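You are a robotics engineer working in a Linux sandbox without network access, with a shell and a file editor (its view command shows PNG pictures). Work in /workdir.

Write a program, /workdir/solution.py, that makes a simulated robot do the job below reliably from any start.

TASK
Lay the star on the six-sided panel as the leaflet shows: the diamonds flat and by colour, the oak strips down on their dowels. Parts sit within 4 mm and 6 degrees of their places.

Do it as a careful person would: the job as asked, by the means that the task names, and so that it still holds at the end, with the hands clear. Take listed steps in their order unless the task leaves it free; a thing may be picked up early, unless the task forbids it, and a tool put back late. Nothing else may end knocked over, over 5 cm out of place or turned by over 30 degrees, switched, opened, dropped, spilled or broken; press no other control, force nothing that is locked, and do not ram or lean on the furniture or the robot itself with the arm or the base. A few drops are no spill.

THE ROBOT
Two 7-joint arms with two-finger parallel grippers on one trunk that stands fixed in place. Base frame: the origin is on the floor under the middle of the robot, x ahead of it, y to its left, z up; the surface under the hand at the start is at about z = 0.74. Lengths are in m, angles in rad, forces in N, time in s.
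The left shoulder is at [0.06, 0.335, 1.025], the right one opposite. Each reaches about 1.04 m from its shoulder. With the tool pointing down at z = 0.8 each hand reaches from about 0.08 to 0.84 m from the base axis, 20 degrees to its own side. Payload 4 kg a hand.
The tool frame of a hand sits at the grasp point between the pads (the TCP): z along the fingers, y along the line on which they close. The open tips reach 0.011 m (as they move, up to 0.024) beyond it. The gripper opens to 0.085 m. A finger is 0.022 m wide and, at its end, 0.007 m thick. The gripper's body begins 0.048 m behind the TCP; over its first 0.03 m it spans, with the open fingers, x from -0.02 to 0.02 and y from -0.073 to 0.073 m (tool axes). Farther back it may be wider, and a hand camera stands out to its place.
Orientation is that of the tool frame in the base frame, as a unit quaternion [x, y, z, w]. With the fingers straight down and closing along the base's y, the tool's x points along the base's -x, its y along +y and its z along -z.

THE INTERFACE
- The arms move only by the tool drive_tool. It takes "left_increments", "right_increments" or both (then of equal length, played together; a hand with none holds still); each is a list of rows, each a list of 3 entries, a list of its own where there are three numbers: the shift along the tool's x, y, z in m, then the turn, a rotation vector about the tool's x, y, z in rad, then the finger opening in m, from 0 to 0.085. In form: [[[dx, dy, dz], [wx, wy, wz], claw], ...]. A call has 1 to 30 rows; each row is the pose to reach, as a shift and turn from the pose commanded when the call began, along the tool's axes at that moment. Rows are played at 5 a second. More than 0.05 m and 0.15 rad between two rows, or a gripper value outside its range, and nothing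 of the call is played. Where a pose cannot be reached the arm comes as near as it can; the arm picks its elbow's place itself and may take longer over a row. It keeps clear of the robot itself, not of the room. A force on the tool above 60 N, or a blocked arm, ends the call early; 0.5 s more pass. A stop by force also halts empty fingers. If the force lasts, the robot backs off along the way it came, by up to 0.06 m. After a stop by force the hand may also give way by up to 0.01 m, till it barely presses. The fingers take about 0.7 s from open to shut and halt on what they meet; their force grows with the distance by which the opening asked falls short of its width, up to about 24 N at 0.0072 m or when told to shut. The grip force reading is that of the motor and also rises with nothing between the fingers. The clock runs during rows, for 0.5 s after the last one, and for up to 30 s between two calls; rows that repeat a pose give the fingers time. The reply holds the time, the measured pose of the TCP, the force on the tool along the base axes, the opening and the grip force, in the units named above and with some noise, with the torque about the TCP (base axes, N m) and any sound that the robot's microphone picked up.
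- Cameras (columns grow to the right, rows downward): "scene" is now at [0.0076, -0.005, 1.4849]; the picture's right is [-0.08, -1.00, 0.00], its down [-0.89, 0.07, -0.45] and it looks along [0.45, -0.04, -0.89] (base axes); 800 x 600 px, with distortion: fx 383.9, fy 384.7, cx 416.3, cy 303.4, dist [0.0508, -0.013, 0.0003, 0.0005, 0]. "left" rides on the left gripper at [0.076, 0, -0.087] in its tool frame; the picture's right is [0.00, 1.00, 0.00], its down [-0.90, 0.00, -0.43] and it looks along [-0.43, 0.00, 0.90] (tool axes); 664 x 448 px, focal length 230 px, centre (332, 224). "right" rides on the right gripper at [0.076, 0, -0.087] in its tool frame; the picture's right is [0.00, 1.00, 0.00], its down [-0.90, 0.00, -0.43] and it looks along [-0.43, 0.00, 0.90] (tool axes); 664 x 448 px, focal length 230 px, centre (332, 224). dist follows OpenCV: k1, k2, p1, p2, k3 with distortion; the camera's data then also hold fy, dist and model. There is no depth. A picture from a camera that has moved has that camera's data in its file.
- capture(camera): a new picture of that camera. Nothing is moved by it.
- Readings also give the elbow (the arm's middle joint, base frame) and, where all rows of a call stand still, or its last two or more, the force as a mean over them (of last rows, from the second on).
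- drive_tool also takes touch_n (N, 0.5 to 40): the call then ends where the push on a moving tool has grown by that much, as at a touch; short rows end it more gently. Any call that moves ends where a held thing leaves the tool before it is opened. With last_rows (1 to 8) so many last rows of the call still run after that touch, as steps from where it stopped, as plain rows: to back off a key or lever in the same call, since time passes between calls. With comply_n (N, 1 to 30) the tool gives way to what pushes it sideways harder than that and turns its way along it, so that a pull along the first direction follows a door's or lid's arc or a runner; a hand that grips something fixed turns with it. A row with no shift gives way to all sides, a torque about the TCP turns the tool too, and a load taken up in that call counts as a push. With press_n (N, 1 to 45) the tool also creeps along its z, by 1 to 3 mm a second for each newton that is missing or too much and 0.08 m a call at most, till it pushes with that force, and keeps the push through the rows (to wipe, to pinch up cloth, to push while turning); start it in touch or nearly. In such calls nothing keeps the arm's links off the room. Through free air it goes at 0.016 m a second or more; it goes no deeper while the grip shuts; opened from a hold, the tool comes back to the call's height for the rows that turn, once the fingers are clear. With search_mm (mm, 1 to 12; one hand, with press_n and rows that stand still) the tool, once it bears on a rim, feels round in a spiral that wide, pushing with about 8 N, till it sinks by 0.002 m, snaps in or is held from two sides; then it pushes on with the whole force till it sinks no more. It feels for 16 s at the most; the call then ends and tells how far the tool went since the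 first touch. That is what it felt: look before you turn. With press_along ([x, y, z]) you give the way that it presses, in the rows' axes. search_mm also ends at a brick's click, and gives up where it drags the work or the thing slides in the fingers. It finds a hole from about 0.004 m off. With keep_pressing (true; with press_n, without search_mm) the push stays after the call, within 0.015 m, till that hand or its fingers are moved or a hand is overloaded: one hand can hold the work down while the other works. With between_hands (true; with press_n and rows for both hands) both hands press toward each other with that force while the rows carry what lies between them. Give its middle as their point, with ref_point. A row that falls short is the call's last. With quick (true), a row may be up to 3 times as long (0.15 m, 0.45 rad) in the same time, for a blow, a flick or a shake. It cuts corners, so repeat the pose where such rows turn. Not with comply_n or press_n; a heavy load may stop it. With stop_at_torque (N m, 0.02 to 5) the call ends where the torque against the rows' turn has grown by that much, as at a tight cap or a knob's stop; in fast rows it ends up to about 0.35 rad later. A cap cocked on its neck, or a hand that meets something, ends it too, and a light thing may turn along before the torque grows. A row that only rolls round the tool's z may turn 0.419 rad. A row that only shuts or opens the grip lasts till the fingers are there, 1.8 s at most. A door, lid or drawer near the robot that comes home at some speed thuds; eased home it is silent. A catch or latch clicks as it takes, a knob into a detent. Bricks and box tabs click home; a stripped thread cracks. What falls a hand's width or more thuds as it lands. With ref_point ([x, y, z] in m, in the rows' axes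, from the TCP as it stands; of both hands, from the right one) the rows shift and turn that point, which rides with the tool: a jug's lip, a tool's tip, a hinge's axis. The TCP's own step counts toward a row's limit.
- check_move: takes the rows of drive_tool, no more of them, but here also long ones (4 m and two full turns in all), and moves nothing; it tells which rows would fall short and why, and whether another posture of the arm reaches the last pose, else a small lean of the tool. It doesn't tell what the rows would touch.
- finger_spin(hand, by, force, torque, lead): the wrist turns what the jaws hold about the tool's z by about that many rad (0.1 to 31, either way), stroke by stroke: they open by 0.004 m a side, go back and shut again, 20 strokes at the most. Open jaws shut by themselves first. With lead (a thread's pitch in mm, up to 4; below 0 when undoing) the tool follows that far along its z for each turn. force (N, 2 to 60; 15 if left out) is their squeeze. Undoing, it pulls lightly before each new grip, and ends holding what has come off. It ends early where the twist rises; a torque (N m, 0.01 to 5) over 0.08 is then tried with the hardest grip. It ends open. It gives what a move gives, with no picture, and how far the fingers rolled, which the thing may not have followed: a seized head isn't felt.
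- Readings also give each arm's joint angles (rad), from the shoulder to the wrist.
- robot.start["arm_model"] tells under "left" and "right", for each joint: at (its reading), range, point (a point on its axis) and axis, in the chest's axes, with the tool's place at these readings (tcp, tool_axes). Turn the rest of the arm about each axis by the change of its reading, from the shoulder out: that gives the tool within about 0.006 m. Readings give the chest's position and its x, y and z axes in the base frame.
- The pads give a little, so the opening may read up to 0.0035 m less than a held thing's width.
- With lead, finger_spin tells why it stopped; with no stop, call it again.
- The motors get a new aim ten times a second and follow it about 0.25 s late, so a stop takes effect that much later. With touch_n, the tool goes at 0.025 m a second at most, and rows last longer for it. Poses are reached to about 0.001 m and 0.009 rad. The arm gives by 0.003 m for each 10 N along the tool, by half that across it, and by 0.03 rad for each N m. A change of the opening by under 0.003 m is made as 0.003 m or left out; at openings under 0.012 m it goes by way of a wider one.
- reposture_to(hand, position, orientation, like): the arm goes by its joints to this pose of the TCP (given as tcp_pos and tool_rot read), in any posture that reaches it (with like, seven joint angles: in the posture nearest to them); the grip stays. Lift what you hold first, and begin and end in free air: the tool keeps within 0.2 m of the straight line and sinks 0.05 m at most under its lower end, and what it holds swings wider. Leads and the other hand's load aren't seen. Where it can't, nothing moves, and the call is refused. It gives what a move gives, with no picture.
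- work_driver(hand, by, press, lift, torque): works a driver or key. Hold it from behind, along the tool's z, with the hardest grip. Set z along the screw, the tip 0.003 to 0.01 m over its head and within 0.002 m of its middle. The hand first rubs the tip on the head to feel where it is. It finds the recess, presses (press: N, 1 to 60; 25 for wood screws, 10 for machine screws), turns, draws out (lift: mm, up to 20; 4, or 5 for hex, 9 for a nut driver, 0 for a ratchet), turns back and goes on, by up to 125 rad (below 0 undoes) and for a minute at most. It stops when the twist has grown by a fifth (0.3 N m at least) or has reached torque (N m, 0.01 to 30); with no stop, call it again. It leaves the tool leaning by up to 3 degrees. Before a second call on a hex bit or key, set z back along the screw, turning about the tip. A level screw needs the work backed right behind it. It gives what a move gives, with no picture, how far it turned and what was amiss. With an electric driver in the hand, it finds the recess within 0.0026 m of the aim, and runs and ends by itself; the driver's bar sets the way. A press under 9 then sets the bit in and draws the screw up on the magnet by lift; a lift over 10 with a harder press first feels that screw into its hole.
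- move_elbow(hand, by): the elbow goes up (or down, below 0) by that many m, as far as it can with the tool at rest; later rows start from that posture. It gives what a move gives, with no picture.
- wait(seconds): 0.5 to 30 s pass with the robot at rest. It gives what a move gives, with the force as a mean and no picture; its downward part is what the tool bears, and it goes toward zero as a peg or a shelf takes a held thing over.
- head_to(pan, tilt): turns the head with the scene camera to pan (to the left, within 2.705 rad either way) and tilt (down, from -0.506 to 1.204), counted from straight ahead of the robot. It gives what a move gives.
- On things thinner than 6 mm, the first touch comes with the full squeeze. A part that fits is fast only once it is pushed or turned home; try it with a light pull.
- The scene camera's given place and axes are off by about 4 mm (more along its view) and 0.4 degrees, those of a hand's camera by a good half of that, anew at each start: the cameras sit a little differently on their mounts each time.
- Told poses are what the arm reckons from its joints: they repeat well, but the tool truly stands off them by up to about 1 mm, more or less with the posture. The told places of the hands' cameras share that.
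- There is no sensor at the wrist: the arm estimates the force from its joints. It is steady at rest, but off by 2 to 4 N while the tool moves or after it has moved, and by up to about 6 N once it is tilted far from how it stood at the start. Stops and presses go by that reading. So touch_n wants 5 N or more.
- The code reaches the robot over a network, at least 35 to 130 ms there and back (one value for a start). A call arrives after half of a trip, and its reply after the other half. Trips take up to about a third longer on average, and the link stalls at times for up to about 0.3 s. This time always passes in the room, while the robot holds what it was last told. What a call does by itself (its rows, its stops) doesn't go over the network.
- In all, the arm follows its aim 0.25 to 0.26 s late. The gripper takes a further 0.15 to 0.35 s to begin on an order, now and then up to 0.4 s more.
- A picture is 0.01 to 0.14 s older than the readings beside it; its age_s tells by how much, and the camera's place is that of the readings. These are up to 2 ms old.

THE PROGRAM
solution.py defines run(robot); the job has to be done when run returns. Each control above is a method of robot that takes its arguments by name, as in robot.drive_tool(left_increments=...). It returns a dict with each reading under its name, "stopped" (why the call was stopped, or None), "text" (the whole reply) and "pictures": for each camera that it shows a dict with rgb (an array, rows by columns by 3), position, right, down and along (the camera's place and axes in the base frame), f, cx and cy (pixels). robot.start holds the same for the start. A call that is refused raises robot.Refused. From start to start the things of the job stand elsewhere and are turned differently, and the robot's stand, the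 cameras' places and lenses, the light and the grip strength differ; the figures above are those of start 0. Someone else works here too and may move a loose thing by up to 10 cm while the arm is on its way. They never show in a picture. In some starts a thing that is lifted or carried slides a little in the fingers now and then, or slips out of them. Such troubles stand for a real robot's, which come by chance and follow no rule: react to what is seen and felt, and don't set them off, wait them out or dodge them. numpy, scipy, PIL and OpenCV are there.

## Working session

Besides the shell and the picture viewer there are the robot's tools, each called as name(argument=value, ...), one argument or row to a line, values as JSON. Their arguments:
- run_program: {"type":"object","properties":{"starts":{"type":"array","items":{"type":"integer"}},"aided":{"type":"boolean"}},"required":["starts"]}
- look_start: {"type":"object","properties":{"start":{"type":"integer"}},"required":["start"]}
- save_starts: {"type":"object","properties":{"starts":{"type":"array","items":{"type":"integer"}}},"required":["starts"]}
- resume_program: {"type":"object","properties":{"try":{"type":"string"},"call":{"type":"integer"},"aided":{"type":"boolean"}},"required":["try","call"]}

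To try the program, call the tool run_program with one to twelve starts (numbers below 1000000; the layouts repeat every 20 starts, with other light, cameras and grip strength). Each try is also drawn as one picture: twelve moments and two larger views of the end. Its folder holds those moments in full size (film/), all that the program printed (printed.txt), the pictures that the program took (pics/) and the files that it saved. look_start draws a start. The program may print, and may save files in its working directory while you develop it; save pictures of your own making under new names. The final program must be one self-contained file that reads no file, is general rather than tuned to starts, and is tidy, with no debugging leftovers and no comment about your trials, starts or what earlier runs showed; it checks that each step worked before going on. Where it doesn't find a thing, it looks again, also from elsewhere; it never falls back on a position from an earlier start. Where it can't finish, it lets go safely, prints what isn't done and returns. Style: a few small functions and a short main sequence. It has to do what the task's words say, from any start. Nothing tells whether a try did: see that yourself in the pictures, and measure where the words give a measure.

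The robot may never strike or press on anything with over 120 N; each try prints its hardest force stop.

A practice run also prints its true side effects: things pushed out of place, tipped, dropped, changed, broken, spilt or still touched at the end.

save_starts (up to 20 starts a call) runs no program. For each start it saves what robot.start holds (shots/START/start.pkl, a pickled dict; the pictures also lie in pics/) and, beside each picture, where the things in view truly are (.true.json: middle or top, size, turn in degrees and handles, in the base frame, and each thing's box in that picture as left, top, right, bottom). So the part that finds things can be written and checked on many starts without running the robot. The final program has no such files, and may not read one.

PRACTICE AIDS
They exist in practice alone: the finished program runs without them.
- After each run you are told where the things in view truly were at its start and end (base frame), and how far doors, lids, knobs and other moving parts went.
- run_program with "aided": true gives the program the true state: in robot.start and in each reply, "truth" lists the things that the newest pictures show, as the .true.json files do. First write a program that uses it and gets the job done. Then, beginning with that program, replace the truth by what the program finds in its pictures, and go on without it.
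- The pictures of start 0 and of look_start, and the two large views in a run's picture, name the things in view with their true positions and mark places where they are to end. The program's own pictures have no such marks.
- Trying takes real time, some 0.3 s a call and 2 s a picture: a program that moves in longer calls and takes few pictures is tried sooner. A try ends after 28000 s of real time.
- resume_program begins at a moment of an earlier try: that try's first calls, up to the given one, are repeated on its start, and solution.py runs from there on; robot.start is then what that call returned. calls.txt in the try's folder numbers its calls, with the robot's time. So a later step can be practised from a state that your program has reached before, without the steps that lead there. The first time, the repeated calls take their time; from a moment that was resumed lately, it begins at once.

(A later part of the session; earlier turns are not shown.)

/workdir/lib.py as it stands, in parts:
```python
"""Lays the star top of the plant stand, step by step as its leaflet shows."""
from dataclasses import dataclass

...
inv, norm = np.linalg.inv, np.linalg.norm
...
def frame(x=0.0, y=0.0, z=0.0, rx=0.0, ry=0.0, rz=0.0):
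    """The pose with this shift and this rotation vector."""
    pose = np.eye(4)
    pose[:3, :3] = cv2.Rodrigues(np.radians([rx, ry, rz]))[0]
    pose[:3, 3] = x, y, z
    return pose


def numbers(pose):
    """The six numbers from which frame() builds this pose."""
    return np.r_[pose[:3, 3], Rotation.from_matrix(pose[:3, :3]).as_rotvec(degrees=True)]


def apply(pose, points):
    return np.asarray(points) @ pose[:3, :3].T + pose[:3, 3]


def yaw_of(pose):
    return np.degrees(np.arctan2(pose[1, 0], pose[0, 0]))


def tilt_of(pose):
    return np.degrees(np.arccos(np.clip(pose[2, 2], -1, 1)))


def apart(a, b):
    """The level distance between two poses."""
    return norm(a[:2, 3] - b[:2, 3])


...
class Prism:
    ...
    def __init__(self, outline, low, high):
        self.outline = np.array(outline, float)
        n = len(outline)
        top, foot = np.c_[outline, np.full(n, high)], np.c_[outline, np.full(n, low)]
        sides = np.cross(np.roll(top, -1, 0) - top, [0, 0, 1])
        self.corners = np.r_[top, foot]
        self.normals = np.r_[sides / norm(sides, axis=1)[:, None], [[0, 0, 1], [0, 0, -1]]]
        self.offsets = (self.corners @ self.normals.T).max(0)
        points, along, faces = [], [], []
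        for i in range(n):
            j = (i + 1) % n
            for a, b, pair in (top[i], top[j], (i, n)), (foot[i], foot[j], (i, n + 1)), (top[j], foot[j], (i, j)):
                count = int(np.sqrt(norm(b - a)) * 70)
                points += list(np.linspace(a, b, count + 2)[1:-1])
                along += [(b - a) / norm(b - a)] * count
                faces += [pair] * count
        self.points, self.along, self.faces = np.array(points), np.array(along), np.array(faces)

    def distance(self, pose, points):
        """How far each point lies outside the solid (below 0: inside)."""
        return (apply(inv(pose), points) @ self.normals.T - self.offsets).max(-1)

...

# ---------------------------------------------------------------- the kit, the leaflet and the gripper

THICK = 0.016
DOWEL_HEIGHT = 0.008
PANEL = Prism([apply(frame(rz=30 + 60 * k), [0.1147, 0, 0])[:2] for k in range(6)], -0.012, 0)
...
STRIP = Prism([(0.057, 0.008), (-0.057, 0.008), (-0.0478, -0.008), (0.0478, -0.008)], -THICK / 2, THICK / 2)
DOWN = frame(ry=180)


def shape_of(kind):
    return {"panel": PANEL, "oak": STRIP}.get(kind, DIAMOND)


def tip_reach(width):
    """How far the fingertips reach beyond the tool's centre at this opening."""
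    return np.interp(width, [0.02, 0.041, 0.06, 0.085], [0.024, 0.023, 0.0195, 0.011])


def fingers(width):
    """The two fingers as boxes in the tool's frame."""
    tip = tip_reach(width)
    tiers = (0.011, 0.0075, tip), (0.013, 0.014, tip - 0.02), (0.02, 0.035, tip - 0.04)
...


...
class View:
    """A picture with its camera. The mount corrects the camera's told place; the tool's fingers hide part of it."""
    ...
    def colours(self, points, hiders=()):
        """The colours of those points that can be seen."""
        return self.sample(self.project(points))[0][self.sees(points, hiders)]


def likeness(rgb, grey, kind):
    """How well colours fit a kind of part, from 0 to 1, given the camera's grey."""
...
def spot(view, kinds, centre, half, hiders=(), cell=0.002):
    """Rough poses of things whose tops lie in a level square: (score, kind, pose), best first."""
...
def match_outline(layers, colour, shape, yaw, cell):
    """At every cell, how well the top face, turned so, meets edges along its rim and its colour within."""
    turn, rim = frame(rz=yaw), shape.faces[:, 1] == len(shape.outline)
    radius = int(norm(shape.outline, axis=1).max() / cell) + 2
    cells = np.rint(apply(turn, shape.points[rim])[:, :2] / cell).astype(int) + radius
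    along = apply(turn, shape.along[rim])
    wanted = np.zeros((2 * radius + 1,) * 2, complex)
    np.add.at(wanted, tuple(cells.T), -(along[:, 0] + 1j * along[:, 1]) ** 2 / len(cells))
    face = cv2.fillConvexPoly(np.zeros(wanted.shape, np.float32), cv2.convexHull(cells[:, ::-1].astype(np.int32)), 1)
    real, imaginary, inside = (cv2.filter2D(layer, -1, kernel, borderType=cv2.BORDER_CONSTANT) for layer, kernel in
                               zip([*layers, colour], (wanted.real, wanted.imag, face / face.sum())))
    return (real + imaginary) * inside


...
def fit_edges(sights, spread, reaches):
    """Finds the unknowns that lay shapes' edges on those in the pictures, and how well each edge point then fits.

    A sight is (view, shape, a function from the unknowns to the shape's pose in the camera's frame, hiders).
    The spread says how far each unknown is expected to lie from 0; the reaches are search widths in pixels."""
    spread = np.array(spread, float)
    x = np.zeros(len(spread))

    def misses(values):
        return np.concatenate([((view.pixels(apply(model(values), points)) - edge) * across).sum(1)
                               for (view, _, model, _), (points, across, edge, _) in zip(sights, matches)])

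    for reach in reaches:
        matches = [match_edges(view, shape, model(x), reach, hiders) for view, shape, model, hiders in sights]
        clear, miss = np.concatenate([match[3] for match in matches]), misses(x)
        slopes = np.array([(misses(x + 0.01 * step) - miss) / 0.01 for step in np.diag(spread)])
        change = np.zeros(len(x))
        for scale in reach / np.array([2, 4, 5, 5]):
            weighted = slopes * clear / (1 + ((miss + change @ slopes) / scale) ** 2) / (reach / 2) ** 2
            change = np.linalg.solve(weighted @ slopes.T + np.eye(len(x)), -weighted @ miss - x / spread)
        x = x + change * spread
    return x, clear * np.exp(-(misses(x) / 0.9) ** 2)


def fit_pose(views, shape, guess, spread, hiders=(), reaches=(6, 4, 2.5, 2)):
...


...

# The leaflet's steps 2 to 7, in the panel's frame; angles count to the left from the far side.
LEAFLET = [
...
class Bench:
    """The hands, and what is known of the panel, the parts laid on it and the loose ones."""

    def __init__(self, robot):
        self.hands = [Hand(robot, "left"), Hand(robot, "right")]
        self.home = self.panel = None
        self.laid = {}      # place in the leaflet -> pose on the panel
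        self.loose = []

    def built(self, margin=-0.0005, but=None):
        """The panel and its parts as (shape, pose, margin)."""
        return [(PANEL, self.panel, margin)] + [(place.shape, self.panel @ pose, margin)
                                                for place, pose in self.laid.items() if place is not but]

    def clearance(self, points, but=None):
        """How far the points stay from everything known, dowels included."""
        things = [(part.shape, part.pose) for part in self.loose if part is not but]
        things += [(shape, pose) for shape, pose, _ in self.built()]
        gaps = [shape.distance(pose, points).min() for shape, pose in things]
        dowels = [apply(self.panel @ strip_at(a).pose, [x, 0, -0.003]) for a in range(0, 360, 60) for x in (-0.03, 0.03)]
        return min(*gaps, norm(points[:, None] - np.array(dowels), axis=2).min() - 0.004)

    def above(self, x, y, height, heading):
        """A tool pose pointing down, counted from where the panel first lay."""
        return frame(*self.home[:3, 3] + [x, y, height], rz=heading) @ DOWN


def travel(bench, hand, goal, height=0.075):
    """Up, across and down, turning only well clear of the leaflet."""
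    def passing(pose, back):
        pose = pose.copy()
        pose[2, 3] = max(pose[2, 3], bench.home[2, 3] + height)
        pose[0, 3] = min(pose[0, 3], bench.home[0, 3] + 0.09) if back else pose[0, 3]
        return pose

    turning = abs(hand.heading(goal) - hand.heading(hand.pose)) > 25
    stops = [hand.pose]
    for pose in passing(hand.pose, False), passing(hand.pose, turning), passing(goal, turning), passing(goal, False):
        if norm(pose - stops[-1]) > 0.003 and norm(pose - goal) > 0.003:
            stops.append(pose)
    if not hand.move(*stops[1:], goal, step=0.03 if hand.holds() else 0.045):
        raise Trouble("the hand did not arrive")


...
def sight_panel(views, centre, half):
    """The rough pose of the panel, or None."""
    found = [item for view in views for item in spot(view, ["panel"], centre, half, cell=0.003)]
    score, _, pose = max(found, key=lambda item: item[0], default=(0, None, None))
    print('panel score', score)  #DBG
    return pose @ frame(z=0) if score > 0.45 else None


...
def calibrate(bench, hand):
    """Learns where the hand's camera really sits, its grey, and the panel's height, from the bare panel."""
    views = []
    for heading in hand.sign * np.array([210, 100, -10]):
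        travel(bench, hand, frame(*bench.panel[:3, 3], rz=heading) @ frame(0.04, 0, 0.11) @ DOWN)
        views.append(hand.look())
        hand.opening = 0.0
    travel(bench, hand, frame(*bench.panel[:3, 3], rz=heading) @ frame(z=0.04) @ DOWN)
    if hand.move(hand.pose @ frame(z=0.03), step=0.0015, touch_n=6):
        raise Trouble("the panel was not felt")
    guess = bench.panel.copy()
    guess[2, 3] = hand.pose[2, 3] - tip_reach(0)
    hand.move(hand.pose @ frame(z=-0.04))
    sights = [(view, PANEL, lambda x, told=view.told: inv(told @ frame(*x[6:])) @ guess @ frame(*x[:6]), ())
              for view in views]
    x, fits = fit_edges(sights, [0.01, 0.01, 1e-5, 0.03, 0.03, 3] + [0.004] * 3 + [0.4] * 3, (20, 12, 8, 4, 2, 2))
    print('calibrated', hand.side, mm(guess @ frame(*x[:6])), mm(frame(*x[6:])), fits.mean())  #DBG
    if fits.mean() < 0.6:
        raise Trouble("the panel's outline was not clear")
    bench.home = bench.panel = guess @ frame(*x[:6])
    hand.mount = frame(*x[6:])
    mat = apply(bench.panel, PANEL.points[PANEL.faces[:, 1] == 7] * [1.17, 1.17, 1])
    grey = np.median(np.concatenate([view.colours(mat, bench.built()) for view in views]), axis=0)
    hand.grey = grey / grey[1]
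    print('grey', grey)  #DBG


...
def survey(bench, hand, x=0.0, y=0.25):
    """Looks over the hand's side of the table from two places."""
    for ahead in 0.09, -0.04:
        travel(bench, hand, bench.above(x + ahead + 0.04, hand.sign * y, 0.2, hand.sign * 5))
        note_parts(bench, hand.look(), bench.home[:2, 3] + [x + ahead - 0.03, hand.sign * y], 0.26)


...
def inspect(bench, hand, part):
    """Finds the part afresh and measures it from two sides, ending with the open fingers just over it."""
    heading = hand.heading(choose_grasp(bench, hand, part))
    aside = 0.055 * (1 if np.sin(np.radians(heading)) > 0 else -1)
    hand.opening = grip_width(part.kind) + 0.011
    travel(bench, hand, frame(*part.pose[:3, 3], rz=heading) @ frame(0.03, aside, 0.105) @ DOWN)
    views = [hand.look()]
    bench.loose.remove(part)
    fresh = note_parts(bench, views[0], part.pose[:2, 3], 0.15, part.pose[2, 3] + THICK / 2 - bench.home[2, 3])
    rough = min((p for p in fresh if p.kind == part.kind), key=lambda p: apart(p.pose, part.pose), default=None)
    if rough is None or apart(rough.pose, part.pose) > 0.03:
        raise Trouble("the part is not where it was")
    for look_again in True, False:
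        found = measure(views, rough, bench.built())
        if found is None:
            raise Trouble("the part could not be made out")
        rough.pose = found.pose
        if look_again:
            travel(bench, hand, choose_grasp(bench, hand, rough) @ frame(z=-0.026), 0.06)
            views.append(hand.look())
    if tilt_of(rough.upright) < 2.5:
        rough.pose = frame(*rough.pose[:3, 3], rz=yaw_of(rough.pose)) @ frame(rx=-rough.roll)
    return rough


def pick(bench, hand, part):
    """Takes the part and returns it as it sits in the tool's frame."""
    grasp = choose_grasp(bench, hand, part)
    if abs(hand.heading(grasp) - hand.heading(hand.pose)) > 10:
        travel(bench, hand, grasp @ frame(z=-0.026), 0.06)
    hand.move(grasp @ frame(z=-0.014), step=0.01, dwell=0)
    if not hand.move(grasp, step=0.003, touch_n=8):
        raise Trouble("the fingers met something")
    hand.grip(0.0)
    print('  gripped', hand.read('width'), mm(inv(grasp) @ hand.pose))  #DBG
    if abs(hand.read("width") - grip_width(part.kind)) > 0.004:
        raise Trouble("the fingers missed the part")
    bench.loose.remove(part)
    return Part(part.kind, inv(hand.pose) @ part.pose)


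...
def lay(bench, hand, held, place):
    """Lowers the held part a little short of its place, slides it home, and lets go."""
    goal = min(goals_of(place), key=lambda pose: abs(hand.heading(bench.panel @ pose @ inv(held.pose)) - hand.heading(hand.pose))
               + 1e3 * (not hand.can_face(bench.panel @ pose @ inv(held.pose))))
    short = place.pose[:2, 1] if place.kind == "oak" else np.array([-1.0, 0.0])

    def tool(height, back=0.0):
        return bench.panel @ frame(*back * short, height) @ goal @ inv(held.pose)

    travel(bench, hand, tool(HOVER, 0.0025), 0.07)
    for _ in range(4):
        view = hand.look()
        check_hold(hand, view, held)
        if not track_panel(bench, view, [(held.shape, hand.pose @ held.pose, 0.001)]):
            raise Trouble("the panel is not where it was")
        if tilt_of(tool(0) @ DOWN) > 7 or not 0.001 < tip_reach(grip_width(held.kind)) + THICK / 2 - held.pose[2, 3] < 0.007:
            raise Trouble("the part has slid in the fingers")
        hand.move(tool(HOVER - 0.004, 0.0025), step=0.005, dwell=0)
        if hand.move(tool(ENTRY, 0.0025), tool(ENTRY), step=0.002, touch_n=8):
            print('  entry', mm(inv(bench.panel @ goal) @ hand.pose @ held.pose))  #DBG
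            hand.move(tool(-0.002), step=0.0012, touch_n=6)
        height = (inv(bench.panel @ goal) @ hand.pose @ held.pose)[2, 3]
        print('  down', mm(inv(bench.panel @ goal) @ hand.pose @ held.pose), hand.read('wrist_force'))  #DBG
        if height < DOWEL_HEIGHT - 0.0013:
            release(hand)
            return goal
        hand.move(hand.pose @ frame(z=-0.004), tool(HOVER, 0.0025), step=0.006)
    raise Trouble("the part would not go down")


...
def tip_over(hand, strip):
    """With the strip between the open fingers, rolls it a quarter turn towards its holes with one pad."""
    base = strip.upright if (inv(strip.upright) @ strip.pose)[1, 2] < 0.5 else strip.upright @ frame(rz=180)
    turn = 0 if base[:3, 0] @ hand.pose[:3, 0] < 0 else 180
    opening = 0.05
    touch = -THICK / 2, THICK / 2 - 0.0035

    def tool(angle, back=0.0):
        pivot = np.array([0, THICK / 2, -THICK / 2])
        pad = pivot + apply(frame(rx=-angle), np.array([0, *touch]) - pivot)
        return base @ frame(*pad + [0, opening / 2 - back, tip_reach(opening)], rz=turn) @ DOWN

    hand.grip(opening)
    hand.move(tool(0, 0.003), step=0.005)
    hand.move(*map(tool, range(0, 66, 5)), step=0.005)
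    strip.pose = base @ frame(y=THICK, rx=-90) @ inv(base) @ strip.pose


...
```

View /workdir/pics/a.png

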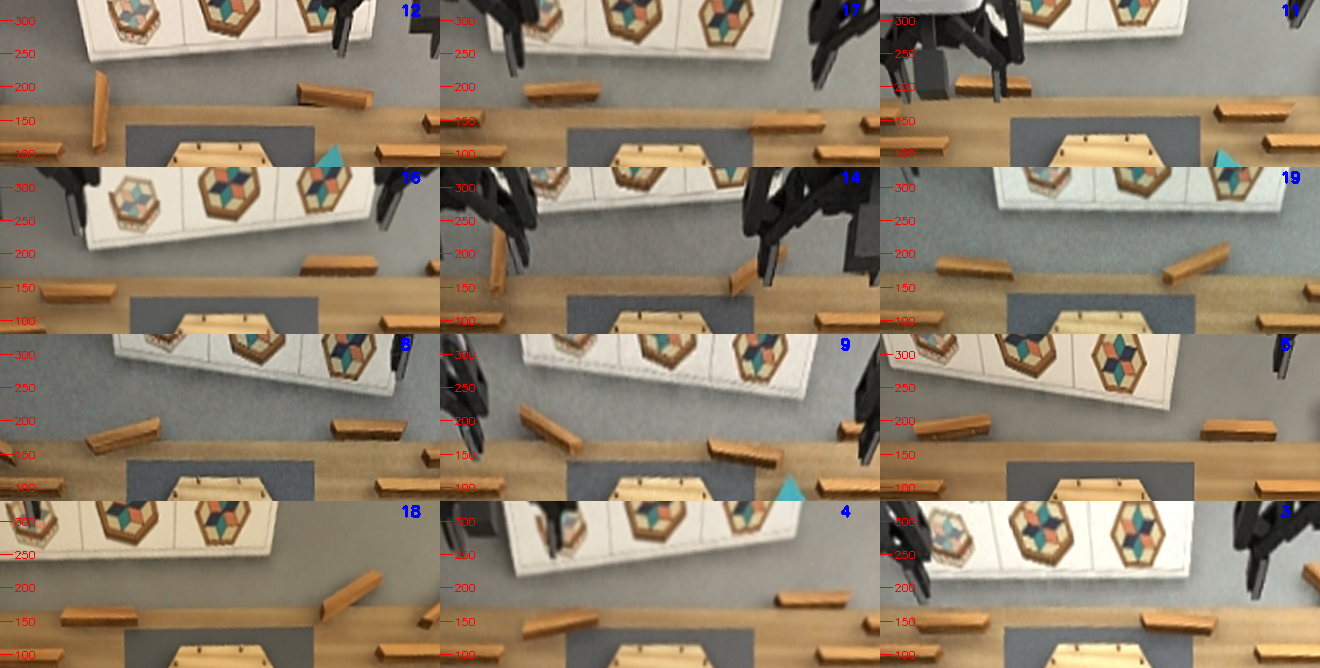

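```bash
cd /workdir; mkdir -p old; cp -r src old/src_006; rm -f src/c0.py src/e1.py src/e2.py src/e_job.py src/f_main.py
python3 - <<'E'
import re
a=open('src/a_geom.py').read()
a=a.replace('''def apart(a, b):''','''def levelled(pose, most=0.0):
    """The pose with its tilt cut down to at most so much."""
    axis = np.cross(pose[:3, 2], [0, 0, 1])
    turn = axis / (norm(axis) + 1e-9) * max(tilt_of(pose) - most, 0)
    return frame(*pose[:3, 3], *turn) @ frame(*-pose[:3, 3]) @ pose


def apart(a, b):''')
a=a.replace('''        self.points, self.along, self.faces = np.array(points), np.array(along), np.array(faces)
''','''        self.points, self.along, self.faces = np.array(points), np.array(along), np.array(faces)
        self.on_rim = self.faces[:, 1] == n
        self.rim = self.points[self.on_rim]
''')
a=a.replace("the kit, the leaflet and the gripper","the kit and the gripper")
a=a.replace('''DOWN = frame(ry=180)
''','''DOWN = frame(ry=180)
CAMERA_PLACE = 0.076, 0, -0.087
''')
open('src/a_geom.py','w').write(a)
b=open('src/b_vision.py').read()
b=b.replace('''    turn, rim = frame(rz=yaw), shape.faces[:, 1] == len(shape.outline)
''','''    turn = frame(rz=yaw)
''').replace("apply(turn, shape.points[rim])","apply(turn, shape.rim)").replace("shape.along[rim]","shape.along[shape.on_rim]")
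open('src/b_vision.py','w').write(b)
E
cat > src/c_parts.py <<'E'


# ---------------------------------------------------------------- telling how a part lies

@dataclass(eq=False)
class Part:
    kind: str
    pose: np.ndarray

    @property
    def shape(self):
        return shape_of(self.kind)

    @property
    def width(self):
        return THICK if self.kind == "oak" else 0.0408

    @property
    def roll(self):
        """The quarter turns about its length that bring the face now on top to +z."""
        return max((0, 90, 180, -90) if self.kind == "oak" else (0,), key=lambda angle: (self.pose @ frame(rx=angle))[2, 2])

    @property
    def upright(self):
        return self.pose @ frame(rx=self.roll)

    @property
    def twins(self):
        """The poses that amount to the same."""
        return [self.pose] if self.kind == "oak" else [self.pose, self.pose @ frame(rz=180)]


def merit(fits):
    return (fits - 0.35).sum()


def best_fit(views, shape, guesses, spread, hiders=(), hops=8):
    """The best edge fit from several guesses and from hops around the leader."""
    dice = np.random.default_rng(0)
    trials = [fit_pose(views, shape, guess, spread, hiders, (8, 5, 3, 2)) for guess in guesses]
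    for _ in range(hops):
        leader = max(trials, key=lambda trial: merit(trial[1]))[0]
        trials.append(fit_pose(views, shape, leader @ frame(*dice.normal(0, 0.6, 6) * spread), spread, hiders))
    return max(trials, key=lambda trial: merit(trial[1]))[0]


def shows(views, part, hiders=()):
    """Whether the part is really there, by its edges in every view and by the colour of its upper face."""
    fits = [fit_pose([view], part.shape, part.pose, np.full(6, 1e-4), hiders, (2,))[1] for view in views]
    face = apply(part.upright, part.shape.rim * [0.6, 0.6, 1])
    colour = np.concatenate([likeness(view.colours(face, hiders), view.grey, part.kind) for view in views])
    print('   shows', part.kind, [(len(f), round(float(f.sum() / max(len(f), 1)), 2)) for f in fits], len(colour), round(float(colour.sum() / max(len(colour), 1)), 2))  #DBG
    return (all(fit.sum() >= 0.35 * len(fit) for fit in fits) and sum(map(np.sum, fits)) > 20
            and colour.sum() > 0.25 * len(colour))


def hole_darkness(view, pose):
    """How much darker than the wood a strip's -z face is where the holes belong; None if the face is out of sight."""
    sight = apply(inv(pose), view.pose[:3, 3])
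    ring = np.array([apply(frame(rz=angle), [0.0015, 0, -THICK / 2]) for angle in range(0, 360, 45)])
    contrasts = []
    for x in -0.03, 0.03:
        hole, *wood = (view.colours(apply(pose, ring + [x + aside, 0, 0])) for aside in (0, -0.009, 0.009))
        if min(map(len, [hole, *wood])) > 3:
            contrasts.append(1 - hole.mean() / min(patch.mean() for patch in wood))
    return np.mean(contrasts) if contrasts and -sight[2] > 0.25 * norm(sight) else None


def measure(views, part, hiders):
    """The exact pose of a part spotted in the first view, or None. A strip's -z is the face with the holes."""
    ray = part.pose[:3, 3] - views[0].pose[:3, 3]
    heights = [frame(*ray / ray[2] * rise) @ part.pose for rise in (0, -0.009, 0.009, 0.018)]
    leans = frame(), frame(rx=22), frame(rx=-22), frame(ry=14), frame(ry=-14)
    turns = [frame(rx=angle) for angle in ((0, 90, 180, -90) if part.kind == "oak" else (0,))]
    spread = np.array([0.003, 0.003, 0.004, 12, 6, 3])
    pose = best_fit(views, part.shape, [at @ lean for at in heights for lean in leans], spread, hiders)
    pose = best_fit(views, part.shape, [Part(part.kind, at).upright @ turn for at in (pose, part.pose) for turn in turns],
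                    spread, hiders)

    def holes_below(side):
        seen = [hole_darkness(view, side) for view in views] if part.kind == "oak" else []
        print('   holes', seen) if seen else 0  #DBG
        return sum(value - 0.08 for value in seen if value is not None) + 0.001 * side[2, 2]

    found = Part(part.kind, max(pose, pose @ frame(ry=180), key=holes_below))
    print('  measure', part.kind, mm(found.upright), 'roll', found.roll)  #DBG
    return found.pose if shows(views, found, hiders) else None
E
cat > src/d_hand.py <<'E'


# ---------------------------------------------------------------- moving

class Trouble(Exception):
    """A step did not work; the job looks again and retries."""


class Hand:
    def __init__(self, robot, side):
        self.robot, self.side, self.reply = robot, side, robot.start
        self.sign = 1 if side == "left" else -1
        self.opening, self.mount, self.grey = 0.085, np.eye(4), np.ones(3)
        self.ready = False
        self.held = None    # the part between the fingers, posed in the tool's frame

    def read(self, name):
        return np.array(self.reply[f"{self.side}_{name}"])

    @property
    def pose(self):
        pose = frame(*self.read("tcp_pos"))
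        pose[:3, :3] = Rotation.from_quat(self.read("tool_rot")).as_matrix()
        return pose

    def heading(self, pose):
        """The way the camera faces, counted within the wrist's one turn of travel."""
        return self.sign * ((self.sign * yaw_of(pose @ DOWN) + 60) % 360 - 60)

    def strain(self, pose):
        """How ill the pose suits the wrist, whose travel is shorter far out on the hand's own side."""
        turned = self.sign * self.heading(pose)
        spare = min(turned + 36 - 135 * max(self.sign * pose[1, 3] - 0.22, 0), 277 - turned)
        return abs(turned - 80) / 200 + max(20 - spare, 0) / 10 + 20 * (spare < 0)

    def path(self, goals, step):
        """Poses along straight lines through the goals, never turning through the wrist's stop."""
        def unwrapped(pose):
            heading = self.heading(pose)
            return np.r_[pose[:3, 3], numbers(frame(rz=-heading) @ pose @ DOWN)[3:], heading]

        corners, poses = [unwrapped(pose) for pose in (self.pose, *goals)], []
        for start, end in zip(corners, corners[1:]):
            way = end - start
            count = int(max(norm(way[:3]) / step, (norm(way[3:6]) + abs(way[6])) / 7.5)) + 1
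            poses += [frame(*p[:3], rz=p[6]) @ frame(0, 0, 0, *p[3:6]) @ DOWN
                      for p in np.linspace(start, end, count + 1)[1:]]
        return poses

    def move(self, *goals, step=0.04, dwell=1, **options):
        """Drives through the goals; False if the hand was stopped or fell short."""
        origin, poses = self.pose, self.path(goals, step)
        poses += poses[-1:] * dwell
        for chunk in np.array_split(np.array(poses), (len(poses) + 22) // 23):
            rows = [numbers(inv(origin) @ pose) for pose in chunk]
            rows = [[row[:3].tolist(), np.radians(row[3:]).tolist(), float(self.opening)] for row in rows]
            self.reply = self.robot.drive_tool(**{f"{self.side}_increments": rows}, **options)
            origin = chunk[-1]
            left_over = numbers(inv(self.pose) @ origin)
            if self.reply["stopped"] or norm(left_over[:3]) > 0.008 or norm(left_over[3:]) > 3:
                log_short(self, origin, options)  #DBG
                return False
        return True

    def grip(self, opening):
        self.opening = opening
        self.move(self.pose, dwell=4)

    def holds(self):
        return self.opening == 0 and self.read("width") > 0.008

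    def look(self):
        """A view from the hand's camera, placed by the tool so that both share the arm's error."""
        picture = self.robot.capture(camera=self.side)["pictures"][self.side]
        picture = dict(picture, position=apply(self.pose, CAMERA_PLACE))
        keep(picture, self)  #DBG
        return View(picture, self.mount, self.grey, self.pose, float(self.read("width")))
E
cat > src/e_bench.py <<'E'


# ---------------------------------------------------------------- the work place

def strip_at(angle):
    return Part("oak", frame(rz=angle) @ frame(0.0913, 0, THICK / 2, rz=-90))


def star_at(kind, angle):
    return Part(kind, frame(rz=angle) @ frame(0.0415, 0, THICK / 2))


def cream_at(angle):
    return Part("cream", frame(rz=angle) @ frame(0.0719, 0, THICK / 2, rz=90))


# The leaflet's steps 2 to 7, in the panel's frame; angles count to the left from the far side.
LEAFLET = [
    strip_at(0), strip_at(60), strip_at(-60),
    cream_at(30), cream_at(-30),
    star_at("teal", 0), star_at("orange", 60), star_at("blue", -60),
    cream_at(90), cream_at(-90), star_at("blue", 120), star_at("orange", -120), star_at("teal", 180),
    cream_at(150), cream_at(-150),
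    strip_at(120), strip_at(-120), strip_at(180),
]
KIT = Counter(place.kind for place in LEAFLET)
DOWELS = np.array([apply(place.pose, [x, 0, -0.003]) for place in LEAFLET if place.kind == "oak" for x in (-0.03, 0.03)])


class Bench:
    """The hands, and what is known of the panel, the parts laid on it and the loose ones."""

    def __init__(self, robot):
        self.robot = robot
        self.hands = [Hand(robot, "left"), Hand(robot, "right")]
        self.hand = self.hands[0]                       # the one at work
        self.home = self.panel = frame(0.55, 0, 0.76)   # the work area, until the panel is seen
        self.tried = Counter()                          # place in the leaflet -> how often a part was left there
        self.laid = {}                                  # place in the leaflet -> pose on the panel
        self.loose = []

    def next_place(self):
        return next((place for place in LEAFLET if place not in self.laid), None)

    def missing(self):
        """The kinds of which a part is unaccounted for."""
        return list(KIT - Counter(part.kind for part in [*self.laid, *self.loose]))

    def on_panel(self, part):
        return apart(part.pose, self.panel) < 0.13

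    def built(self, margin=-0.0005, but=None):
        """The panel and its parts as (shape, pose, margin)."""
        return [(PANEL, self.panel, margin)] + [(place.shape, self.panel @ pose, margin)
                                                for place, pose in self.laid.items() if place is not but]

    def clearance(self, points, but=None):
        """How far the points stay from everything known, dowels included."""
        gaps = [part.shape.distance(part.pose, points).min() for part in self.loose if part is not but]
        gaps += [shape.distance(pose, points).min() for shape, pose, _ in self.built()]
        return min(*gaps, norm(points[:, None] - apply(self.panel, DOWELS), axis=2).min() - 0.004)

    def above(self, x, y, height, heading):
        """A tool pose pointing down, counted from where the panel first lay."""
        return frame(*self.home[:3, 3] + [x, y, height], rz=heading) @ DOWN


def travel(bench, hand, goal):
    """Up, across and down, turning only well clear of the leaflet."""
    def passing(pose, back):
        pose = pose.copy()
        pose[2, 3] = max(pose[2, 3], bench.home[2, 3] + 0.067)
        pose[0, 3] = min(pose[0, 3], bench.home[0, 3] + 0.1) if back else pose[0, 3]
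        return pose

    turning = abs(hand.heading(goal) - hand.heading(hand.pose)) > 25
    stops = [hand.pose]
    for pose in passing(hand.pose, False), passing(hand.pose, turning), passing(goal, turning), passing(goal, False):
        if norm(pose - stops[-1]) > 0.003 and norm(pose - goal) > 0.003:
            stops.append(pose)
    if not hand.move(*stops[1:], goal, step=0.03 if hand.held else 0.045, dwell=3):
        raise Trouble("the part slipped out" if hand.held and not hand.holds() else "the hand did not arrive")


def park(bench, hand):
    rest = bench.above(-0.05, hand.sign * 0.42, 0.22, hand.sign * 60)
    if norm(hand.pose - rest) > 0.1:
        travel(bench, hand, rest)


def take_turn(bench, hand):
    for other in bench.hands:
        if other is not hand:
            park(bench, other)
    bench.hand = hand
    return hand


# ---------------------------------------------------------------- finding the panel and the parts

def sight_panel(view, centre, half):
    """The rough pose of the panel, or None."""
    found = spot(view, ["panel"], centre, half, cell=0.003)
    print('panel score', found and found[0][0])  #DBG
    return found[0][2] if found and found[0][0] > 0.45 else None


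def find_panel(bench):
    """Looks for the bare panel with the head, both hands out of the way."""
    for hand in bench.hands:
        park(bench, hand)
    for pan in 0.0, 0.45, -0.45:
        bench.robot.head_to(pan=pan, tilt=1.05)
        pose = sight_panel(View(bench.robot.capture(camera="scene")["pictures"]["scene"]), bench.home[:3, 3], 0.4)
        if pose is not None:
            bench.home = bench.panel = pose
            return
    raise Trouble("the panel is not in sight")


def calibrate(bench, hand):
    """Learns the panel's height by touch and, from three sides of it, where the camera really sits and its grey."""
    views, guess = [], bench.panel.copy()
    hand.opening = 0.0
    for heading in hand.sign * np.array([210, 100, -10]):
        over = frame(*bench.panel[:3, 3], rz=heading)
        if len(views) == 1:
            travel(bench, hand, over @ frame(z=0.045) @ DOWN)
            if hand.move(hand.pose @ frame(z=0.035), step=0.0015, touch_n=6):
                raise Trouble("the panel was not felt")
            guess[2, 3] = hand.pose[2, 3] - tip_reach(0)
        travel(bench, hand, over @ frame(0.04, 0, 0.11) @ DOWN)
        views.append(hand.look())
    sights = [(view, PANEL, lambda x, told=view.told: inv(told @ frame(*x[6:])) @ guess @ frame(*x[:6]), ())
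              for view in views]
    x, fits = fit_edges(sights, [0.01, 0.01, 1e-5, 0.03, 0.03, 3] + [0.004] * 3 + [0.4] * 3, (20, 12, 8, 4, 2, 2))
    print('calibrated', hand.side, mm(guess @ frame(*x[:6])), mm(frame(*x[6:])), fits.mean())  #DBG
    if fits.sum() <= 0.75 * len(fits):
        raise Trouble("the panel's outline was not clear")
    bench.home = bench.panel = guess @ frame(*x[:6])
    mat = apply(bench.panel, PANEL.rim * [1.17, 1.17, 1])
    grey = np.median(np.concatenate([view.colours(mat, bench.built()) for view in views]), axis=0)
    hand.mount, hand.grey, hand.ready = frame(*x[6:]), grey / grey[1], True
    print('grey', grey)  #DBG


def track_panel(bench, views, hiders=()):
    """Refits the panel, with the strips on it, searching more widely if it has moved."""
    pieces = [(PANEL, np.eye(4))] + [(STRIP, pose) for place, pose in bench.laid.items() if place.kind == "oak"]
    hiders = bench.built(-0.0015) + list(hiders)
    start = bench.panel
    for wide in range(3):
        if wide == 2:
            start = sight_panel(views[0], bench.panel[:3, 3], 0.25)
            if start is None:
                break
        level = frame(*start[:2, 3], bench.home[2, 3], rz=yaw_of(start))
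        sights = [(view, shape, lambda x, seen=inv(view.pose) @ level, pose=pose: seen @ frame(*x) @ pose, hiders)
                  for view in views for shape, pose in pieces]
        spread = [0.008, 0.008, 0.0006, 0.1, 0.1, 3] if wide else [0.002, 0.002, 0.0006, 0.1, 0.1, 0.7]
        x, fits = fit_edges(sights, spread, (20, 12, 8, 4, 2.5, 2) if wide else (5, 3, 2, 2))
        print('  panel', mm(level @ frame(*x)), len(fits), round(fits.sum() / max(len(fits), 1), 2))  #DBG
        if fits.sum() > max(30, 0.4 * len(fits)):
            bench.panel = level @ frame(*x)
            return
    raise Trouble("the panel is not where it was")


def enter(bench, spotted):
    """Enters spotted parts among the loose ones, leaving out echoes and laid parts, and returns them."""
    def overlap(a, b):
        return a.kind == b.kind and (apart(a.pose, b.pose) < 0.03 or b.shape.distance(b.pose, a.pose[:3, 3]) < 0.002)

    def is_laid(part):
        return any(place.kind == part.kind and apart(part.pose, bench.panel @ pose) < 0.015
                   and abs(part.pose[:3, 0] @ (bench.panel @ pose)[:3, 0]) > 0.95 for place, pose in bench.laid.items())

    fresh = []
    for score, kind, pose in sorted(spotted, key=lambda item: -item[0]):
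        if score > 0.27 and not any(overlap(Part(kind, pose), other) for other in fresh):
            fresh.append(Part(kind, pose))
            print('   spot', kind, round(float(score), 2), mm(pose)[[0, 1, 2, 5]]) if not is_laid(fresh[-1]) and not any(overlap(fresh[-1], o) for o in bench.loose) else 0  #DBG
    fresh = [part for part in fresh if not is_laid(part)]
    bench.loose = fresh + [old for old in bench.loose if not any(overlap(old, part) for part in fresh)]
    return fresh


def note_parts(bench, view, centre, half):
    """Notes the parts on the board that this view shows and, if some are unaccounted for, those on the panel."""
    fresh = enter(bench, spot(view, KIT, [*centre, bench.home[2, 3] + 0.002], half, bench.built(-0.001)))
    if bench.tried or bench.loose and all(hand.ready for hand in bench.hands):
        fresh += enter(bench, [item for rise in (0.014, 0.023, 0.032)
                               for item in spot(view, bench.missing(), bench.panel[:3, 3] + [0, 0, rise], 0.19)])
    return [part for part in fresh if part in bench.loose]


def survey(bench, hand, x=0.0, y=0.25):
    """Looks over the hand's side of the table from two places."""
    for ahead in 0.09, -0.04:
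        travel(bench, hand, bench.above(x + ahead + 0.04, hand.sign * y, 0.2, hand.sign * 5))
        note_parts(bench, hand.look(), bench.home[:2, 3] + [x + ahead - 0.03, hand.sign * y], 0.26)


def misfit(place, pose):
    """How far a part's worst corner is from its place on the panel: sideways, and in height."""
    offs = min((apply(pose, place.shape.corners) - apply(twin, place.shape.corners) for twin in place.twins), key=norm)
    return norm(offs[:, :2], axis=1).max(), abs(offs[:, 2]).max()


def review(bench, hand):
    """Looks at the panel from two sides and notes which places are well filled; anything else on it is loose."""
    hand.move(hand.pose @ frame(z=-0.02), dwell=0)
    hand.opening = 0.085
    over = frame(*bench.panel[:3, 3], rz=hand.sign * np.clip(hand.sign * hand.heading(hand.pose), 0, 240))
    views = []
    for stop in sorted((over @ frame(0.035, side, 0.13) @ DOWN for side in (-0.055, 0.055)), key=lambda p: apart(p, hand.pose)):
        travel(bench, hand, stop)
        views.append(hand.look())
    track_panel(bench, views)
    bench.loose = [part for part in bench.loose if not bench.on_panel(part)]
    bench.laid = {place: bench.laid.get(place, place.pose) for place in bench.tried}
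    for place in bench.tried:
        hiders = bench.built(but=place)
        spread = np.array([0.002, 0.002, 0.002, 3, 3, 2])
        part = Part(place.kind, best_fit(views, place.shape, [bench.panel @ bench.laid[place]], spread, hiders, 2))
        pose = inv(bench.panel) @ part.pose
        sideways, upwards = misfit(place, pose)
        print('  placed', LEAFLET.index(place), place.kind, mm(inv(place.pose) @ pose), np.array([sideways, upwards]) * 1e3, end='')  #DBG
        if shows(views, part, hiders) and sideways < 0.003 and upwards < 0.004:
            bench.laid[place] = frame(*pose[:2, 3], THICK / 2, rz=yaw_of(pose))
        else:
            del bench.laid[place]
    if bench.missing():
        note_parts(bench, views[0], bench.panel[:2, 3], 0.24)
E
cat > src/f_handling.py <<'E'


# ---------------------------------------------------------------- picking up

GRIP_DEPTH = 0.007      # fingers take a part by its upper half, so that they can stay above its neighbours
PLAY = 0.011            # how much wider than the part they open
HOVER = 0.034           # a carried part's height over the panel


def fingertips(width):
    return np.concatenate([finger.points for finger in fingers(width)[:4]])


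def choose_grasp(bench, hand, part):
    """The tool pose across the part that best suits the fingers, the camera and the wrist, and the fingers' room."""
    place, tips, options = bench.next_place(), fingertips(part.width + PLAY), []
    angles, shifts = ((0, 180), (0, 0.015, -0.015)) if part.kind == "oak" else ((30, -30, 150, -150), (0, 0.008, -0.008))
    for angle, shift in product(angles, shifts):
        hold = frame(rz=angle) @ frame(shift, 0, THICK / 2 - GRIP_DEPTH + tip_reach(part.width)) @ DOWN
        grasp = levelled(part.upright, 30) @ hold
        room = bench.clearance(apply(grasp, tips), part)
        camera_ahead = apply(grasp, CAMERA_PLACE)[0] - bench.home[0, 3]
        cost = 1e3 * max(0.003 - room, 0) + 50 * abs(shift) + 40 * max(camera_ahead - 0.17, 0) + hand.strain(grasp)
        if part.kind == place.kind:
            cost += min(hand.strain(bench.panel @ twin @ hold) for twin in place.twins)
        options.append((cost, grasp, room))
    print('  grasp', np.array(min(o[0] for o in options)), hand.heading(min(options, key=lambda o: o[0])[1]).round(), min(options, key=lambda o: o[0])[2].round(4))  #DBG
    return min(options, key=lambda option: option[0])[1:]


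def inspect(bench, hand, part):
    """Finds the part afresh and measures it from two sides, ending with the open fingers over it."""
    heading = hand.heading(choose_grasp(bench, hand, part)[0])
    aside = 0.055 * (1 if np.sin(np.radians(heading)) > 0 else -1)
    hand.opening = part.width + PLAY
    bench.loose.remove(part)
    travel(bench, hand, frame(*part.pose[:3, 3], rz=heading) @ frame(0.03, aside, 0.115) @ DOWN)
    views = [hand.look()]
    fresh = [other for other in note_parts(bench, views[0], part.pose[:2, 3], 0.17) if other.kind == part.kind]
    found = min(fresh, key=lambda other: apart(other.pose, part.pose), default=None)
    if found is None or apart(found.pose, part.pose) > 0.06:
        raise Trouble("the part is not where it was")
    travel(bench, hand, choose_grasp(bench, hand, found)[0] @ frame(z=-0.048))
    views.append(hand.look())
    pose = measure(views, found, bench.built())
    if pose is None:
        raise Trouble("the part could not be made out")
    found.pose = pose
    if tilt_of(found.upright) < 3:
        found.pose = levelled(found.upright) @ frame(rx=-found.roll)
    return found


def pick(bench, hand, part, grasp):
    travel(bench, hand, grasp @ frame(z=-0.035))
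    hand.move(grasp, step=0.004, touch_n=8)
    if norm((inv(grasp) @ hand.pose)[:3, 3]) > 0.0025:
        raise Trouble("the fingers met something")
    hand.grip(0.0)
    print('  gripped', hand.read('width'), mm(inv(grasp) @ hand.pose))  #DBG
    if abs(hand.read("width") - part.width) > 0.004:
        hand.grip(part.width + PLAY)
        raise Trouble("the fingers missed the part")
    bench.loose.remove(part)
    hand.held = Part(part.kind, inv(hand.pose) @ part.pose)
    hand.held.pose[1, 3] = 0


def check_hold(hand, view):
    """Measures how the part now sits between the pads; it counts as turned only where that fits clearly better."""
    held, trials = hand.held, []
    middle = frame(*held.pose[:3, 3])
    for x, z, pitch in (0, 0, 0), (0.006, 0, 0), (-0.006, 0, 0), (0, 0.004, 0), (0, 0, 1), (0, 0, 10), (0, 0, -10):
        def posed(change, start=hand.pose @ middle @ frame(x, 0, z, ry=pitch)):
            return start @ frame(*change) @ inv(middle) @ held.pose

        sight = view, held.shape, lambda change: inv(view.pose) @ posed(change), ()
        change, fits = fit_edges([sight], [0.004, 0.0005, 0.0015, 0.2, 5 if pitch else 0.2, 0.4], (7, 4, 2.5, 2))
        trials.append((merit(fits) - 0.08 * len(fits) * bool(pitch), posed(change)))
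    pose = max(trials, key=lambda trial: trial[0])[1]
    print('  hold', mm(inv(middle) @ inv(hand.pose) @ pose @ inv(held.pose) @ middle), 'z', round(held.pose[2, 3] * 1e3, 1), np.array([t[0] for t in trials]), hand.read('width'), end='')  #DBG
    if not hand.holds() or not shows([view], Part(held.kind, pose)):
        raise Trouble("the part does not sit in the fingers as it should")
    held.pose = inv(hand.pose) @ pose


# ---------------------------------------------------------------- putting down

def release(hand):
    """Lets go, and returns the part as it was left."""
    part = Part(hand.held.kind, hand.pose @ hand.held.pose)
    hand.move(hand.pose @ frame(z=-0.001))
    hand.grip(min(hand.read("width") + 0.007, 0.085))
    hand.held = None
    return part


def lay(bench, hand, place):
    """Lowers the held part a little short of its place, slides it home, and lets go once it is well down."""
    held = hand.held
    goal = min(place.twins, key=lambda twin: hand.strain(bench.panel @ twin @ inv(held.pose)))
    short = 0.003 * place.pose[:2, 1] if place.kind == "oak" else np.array([-0.004, 0])
    shifts = np.roll([(0, 0), (0, -1), (0, 1), (1, 0), (-1, 0)], -bench.tried[place], 0) * 0.0012

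    def tool(height, back=0, shift=(0, 0)):
        return bench.panel @ frame(*back * short, height) @ goal @ frame(*shift) @ inv(held.pose)

    for shift in shifts if place.kind == "oak" else np.zeros((2, 2)):
        travel(bench, hand, tool(HOVER, 1))
        view = hand.look()
        check_hold(hand, view)
        track_panel(bench, [view], [(held.shape, hand.pose @ held.pose, 0.001)])
        if tilt_of(tool(0) @ DOWN) > 12:
            raise Trouble("the part has swung in the fingers")
        tips = fingertips(held.width)
        depth = bench.panel[2, 3] + THICK - apply(tool(0), tips)[:, 2].min()
        entry = max(DOWEL_HEIGHT, depth) + 0.003
        hand.move(tool(0.024, 1, shift), step=0.005)
        if hand.move(tool(entry, 1, shift), tool(entry, 0, shift), step=0.002, touch_n=8):
            print('  entry', mm(inv(bench.panel @ goal) @ hand.pose @ held.pose))  #DBG
            hand.move(tool(-0.002, 0, shift), step=0.0015, touch_n=6)
        height = (inv(bench.panel @ goal) @ hand.pose @ held.pose)[2, 3]
        fingers_barred = bench.clearance(apply(tool(0), tips)) < 0.001
        print('  down', mm(inv(bench.panel @ goal) @ hand.pose @ held.pose), 'depth', round(depth * 1e3, 1), fingers_barred)  #DBG
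        if hand.holds() and height < (0.012 if fingers_barred else 0.004):
            release(hand)
            bench.tried[place] += 1
            return
    raise Trouble("the part would not go down")


def press_down(hand, top):
    """Presses a strip home with the shut fingers."""
    over = frame(*top, rz=hand.heading(hand.pose)) @ frame(z=tip_reach(0)) @ DOWN
    hand.move(over @ frame(z=-0.015), step=0.01)
    hand.grip(0.0)
    hand.move(over @ frame(z=0.003), step=0.002, touch_n=6)
    hand.move(hand.pose, dwell=5, press_n=12)
    print('  pressed', round((hand.pose[2, 3] - over[2, 3]) * 1e3, 2))  #DBG


def drag(bench, hand, part, goal):
    """Slides a part towards a level pose with the fingertips pressed on its top."""
    start = levelled(part.upright)
    over = min((start @ frame(z=THICK / 2 + tip_reach(0.02), rz=turn) @ DOWN for turn in (90, -90)), key=hand.strain)
    way = (goal - start)[:2, 3]
    way *= 1 + 0.0015 / (norm(way) + 0.0005)    # the fingers give a little before the part follows
    hand.opening = 0.02
    travel(bench, hand, over @ frame(z=-0.025))
    if hand.move(over @ frame(z=0.006), step=0.002, touch_n=6):
        raise Trouble("the part was not felt")
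    print('  drag', way * 1e3, yaw_of(inv(start) @ goal))  #DBG
    hand.move(frame(*way) @ hand.pose @ frame(rz=-yaw_of(inv(start) @ goal)), step=0.002, press_n=6)
    part.pose = frame(*way) @ part.pose


def put_down(bench, hand):
    """Lowers whatever the hand holds until it rests, and lets go."""
    lowest = bench.home[2, 3] - 0.025 - (hand.pose @ hand.held.pose)[2, 3]
    hand.move(frame(z=lowest) @ hand.pose, step=0.003, touch_n=6)
    bench.loose.append(release(hand))
    return bench.loose[-1]


def set_aside(bench, hand):
    """Lays the held part on the roomiest spot of the board and returns it as it lies there."""
    seat = hand.held.pose @ frame(rx=Part(hand.held.kind, hand.pose @ hand.held.pose).roll)
    along = yaw_of(DOWN @ seat)
    spots = [bench.above(x, hand.sign * y, -0.004, hand.sign * heading + along) @ DOWN
             for x in np.arange(-0.09, 0.08, 0.02) for y in np.arange(0.2, 0.33, 0.02) for heading in (90, 10)]
    outline = hand.held.shape.points * [1, 2, 1]
    target = max(spots, key=lambda at: min(bench.clearance(apply(at, outline)), 0.04) - 0.02 * apart(at, hand.pose))
    travel(bench, hand, target @ frame(z=0.025) @ inv(seat))
    return put_down(bench, hand)


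def tip_over(hand, strip):
    """With the strip between the open fingers, rolls it a quarter turn towards its holes with one pad."""
    base = strip.upright if (inv(strip.upright) @ strip.pose)[1, 2] < 0.5 else strip.upright @ frame(rz=180)
    turn = 0 if base[:3, 0] @ hand.pose[:3, 0] < 0 else 180
    opening, pivot = 0.05, np.array([0, THICK / 2, -THICK / 2])

    def tool(angle, back=0.0):
        pad = pivot + apply(frame(rx=-angle), [0, -THICK, THICK - 0.0035])
        return base @ frame(*pad + [0, opening / 2 - back, tip_reach(opening)], rz=turn) @ DOWN

    hand.grip(opening)
    hand.move(tool(0, 0.003), step=0.005)
    hand.move(*map(tool, range(0, 66, 5)), step=0.005)
    strip.pose = base @ frame(y=THICK, rx=-90) @ inv(base) @ strip.pose
E
cat > src/g_main.py <<'E'


# ---------------------------------------------------------------- the job

def next_part(bench):
    """The topmost stray on the panel, else the handiest part for the next place; looks around if none is known."""
    for area in (0, 0.25), (0, 0.06), (-0.08, 0.42), (0.06, 0.42), None:
        strays = [part for part in bench.loose if bench.on_panel(part)]
        if strays:
            return max(strays, key=lambda part: part.pose[2, 3])
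        parts = [part for part in bench.loose if part.kind == bench.next_place().kind]
        if parts:
            return min(parts, key=lambda part: apart(part.pose, bench.panel))
        for hand in bench.hands if area else ():
            survey(bench, take_turn(bench, hand), *area)
    raise Trouble(f"no loose {bench.next_place().kind} part is in sight")


def nudge_home(bench, hand, part):
    """Slides a part that lies flat and close to a place of its own into it; False if there is no such place."""
    pose = inv(bench.panel) @ part.pose
    for place in [*bench.tried, bench.next_place()]:
        sideways, upwards = misfit(place, pose)
        if place.kind == part.kind and sideways < 0.014 and upwards < 0.004:
            bench.tried[place] += 1
            drag(bench, hand, part, bench.panel @ min(place.twins, key=lambda twin: norm(twin - pose)))
            return True
    return False


def handle(bench, part):
    """Does with one loose part what it needs next: a nudge, more room, a turn, a spot aside, or its place."""
    side = part.pose[1, 3] - bench.home[1, 3]
    hand = take_turn(bench, bench.hand if abs(side) < 0.1 else bench.hands[int(side < 0)])
    part, place = inspect(bench, hand, part), bench.next_place()
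    if nudge_home(bench, hand, part):
        return
    grasp, room = choose_grasp(bench, hand, part)
    if room < -0.001:
        shifts = [frame(rz=angle) @ frame(-0.015, rz=-angle) for angle in range(0, 360, 30)]
        rim = apply(part.upright, part.shape.rim)
        drag(bench, hand, part, max(shifts, key=lambda s: bench.clearance(apply(s, rim), part)) @ levelled(part.upright))
        return
    pick(bench, hand, part, grasp)
    if part.roll:
        tip_over(hand, set_aside(bench, hand))
    elif part.kind == place.kind and not any(map(bench.on_panel, bench.loose)):
        lay(bench, hand, place)
        if place.kind == "oak":
            press_down(hand, apply(bench.panel @ place.pose, [0, 0, THICK / 2]))


def free_hand(bench, hand):
    """Sets aside a part that is still held; one that has slipped out is noted where it fell."""
    if hand.held:
        hand.grip(0.0)
        if hand.holds():
            set_aside(bench, hand)
        else:
            bench.loose.append(Part(hand.held.kind, frame(*hand.pose[:2, 3], bench.home[2, 3] - 0.004)))
            hand.held = None


def advance(bench):
    """Checks what has been done so far and takes the next step; True once all is in place."""
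    for hand in bench.hands:
        if not hand.ready:
            find_panel(bench)
            calibrate(bench, take_turn(bench, hand))
            survey(bench, hand)
    free_hand(bench, bench.hand)
    review(bench, bench.hand)
    if bench.next_place() is None:
        return True
    log_round(bench)  #DBG
    handle(bench, next_part(bench))
    return False


def finish(bench):
    """Lets go, takes the hands away and tells what is left undone."""
    for hand in bench.hands:
        with suppress(Trouble, bench.robot.Refused):
            if hand.held:
                put_down(bench, hand)
            park(bench, hand)
    undone = Counter(place.kind for place in LEAFLET if place not in bench.laid)
    print(f"Not laid: {dict(undone)}" if undone else "The star is laid.")


def run(robot):
    bench, best, patience = Bench(robot), 0, 12
    while patience:
        try:
            if advance(bench):
                break
        except (Trouble, robot.Refused) as trouble:
            print(f"Looking again: {trouble}")
        best, patience = (len(bench.laid), 12) if len(bench.laid) > best else (best, patience - 1)
    finish(bench)
E
sed -i 's/^from dataclasses import dataclass/from collections import Counter\nfrom contextlib import suppress\nfrom dataclasses import dataclass\nfrom itertools import product/' src/a_geom.py
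cat > src/dev.py <<'E'


import pickle, time
np.set_printoptions(precision=2, suppress=True, linewidth=190)
KEPT, BENCH = [], []
def mm(T): return numbers(T) * [1e3, 1e3, 1e3, 1, 1, 1]
def keep(picture, hand):
    KEPT.append(({k: v for k, v in picture.items() if k != 'rgb'}, hand.mount, hand.grey, hand.pose, float(hand.read('width')), hand.side))
    print('  view', len(KEPT) - 1, hand.side, hand.reply['time_s'])
    pickle.dump(KEPT, open('views.pkl', 'wb'))
def log_short(hand, goal, options):
    why = hand.reply['stopped'] or 'FELL SHORT'
    if 'as much as was asked' not in why and not ('press_n' in options and why == 'FELL SHORT'):
        print('   SHORT', hand.side, hand.reply['time_s'], mm(hand.pose @ DOWN), mm(inv(hand.pose) @ goal), hand.read('wrist_force'), hand.read('joint angles'), hand.read('width'), why[:100])
def log_round(bench):
    place = bench.next_place()
    print('ROUND place', LEAFLET.index(place), place.kind, 'laid', len(bench.laid), 'loose', len(bench.loose), 'missing', bench.missing(), 't', bench.hand.reply['time_s'], 'cpu', round(time.process_time()), bench.hand.read('joint angles'))
    BENCH.append(dict(view=len(KEPT), home=bench.home, panel=bench.panel, laid={LEAFLET.index(p): v for p, v in bench.laid.items()}, tried={LEAFLET.index(p): v for p, v in bench.tried.items()},
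                      loose=[(p.kind, p.pose) for p in bench.loose], side=bench.hand.side, cams=[(h.mount, h.grey) for h in bench.hands]))
    pickle.dump(BENCH, open('bench.pkl', 'wb'))
E
cat > build.sh <<'E'
cd /workdir
cat src/[a-g]_*.py src/dev.py > lib.py
if [ "$1" = final ]; then cat src/[a-g]_*.py | grep -v '#DBG$' > solution.py; else cp lib.py solution.py; fi
python3 -c "import solution"
E
sh build.sh; python3 -m pyflakes lib.py 2>&1 | head; wc -l lib.py
```

```text
python3.13: No module named pyflakes
977 lib.py
```

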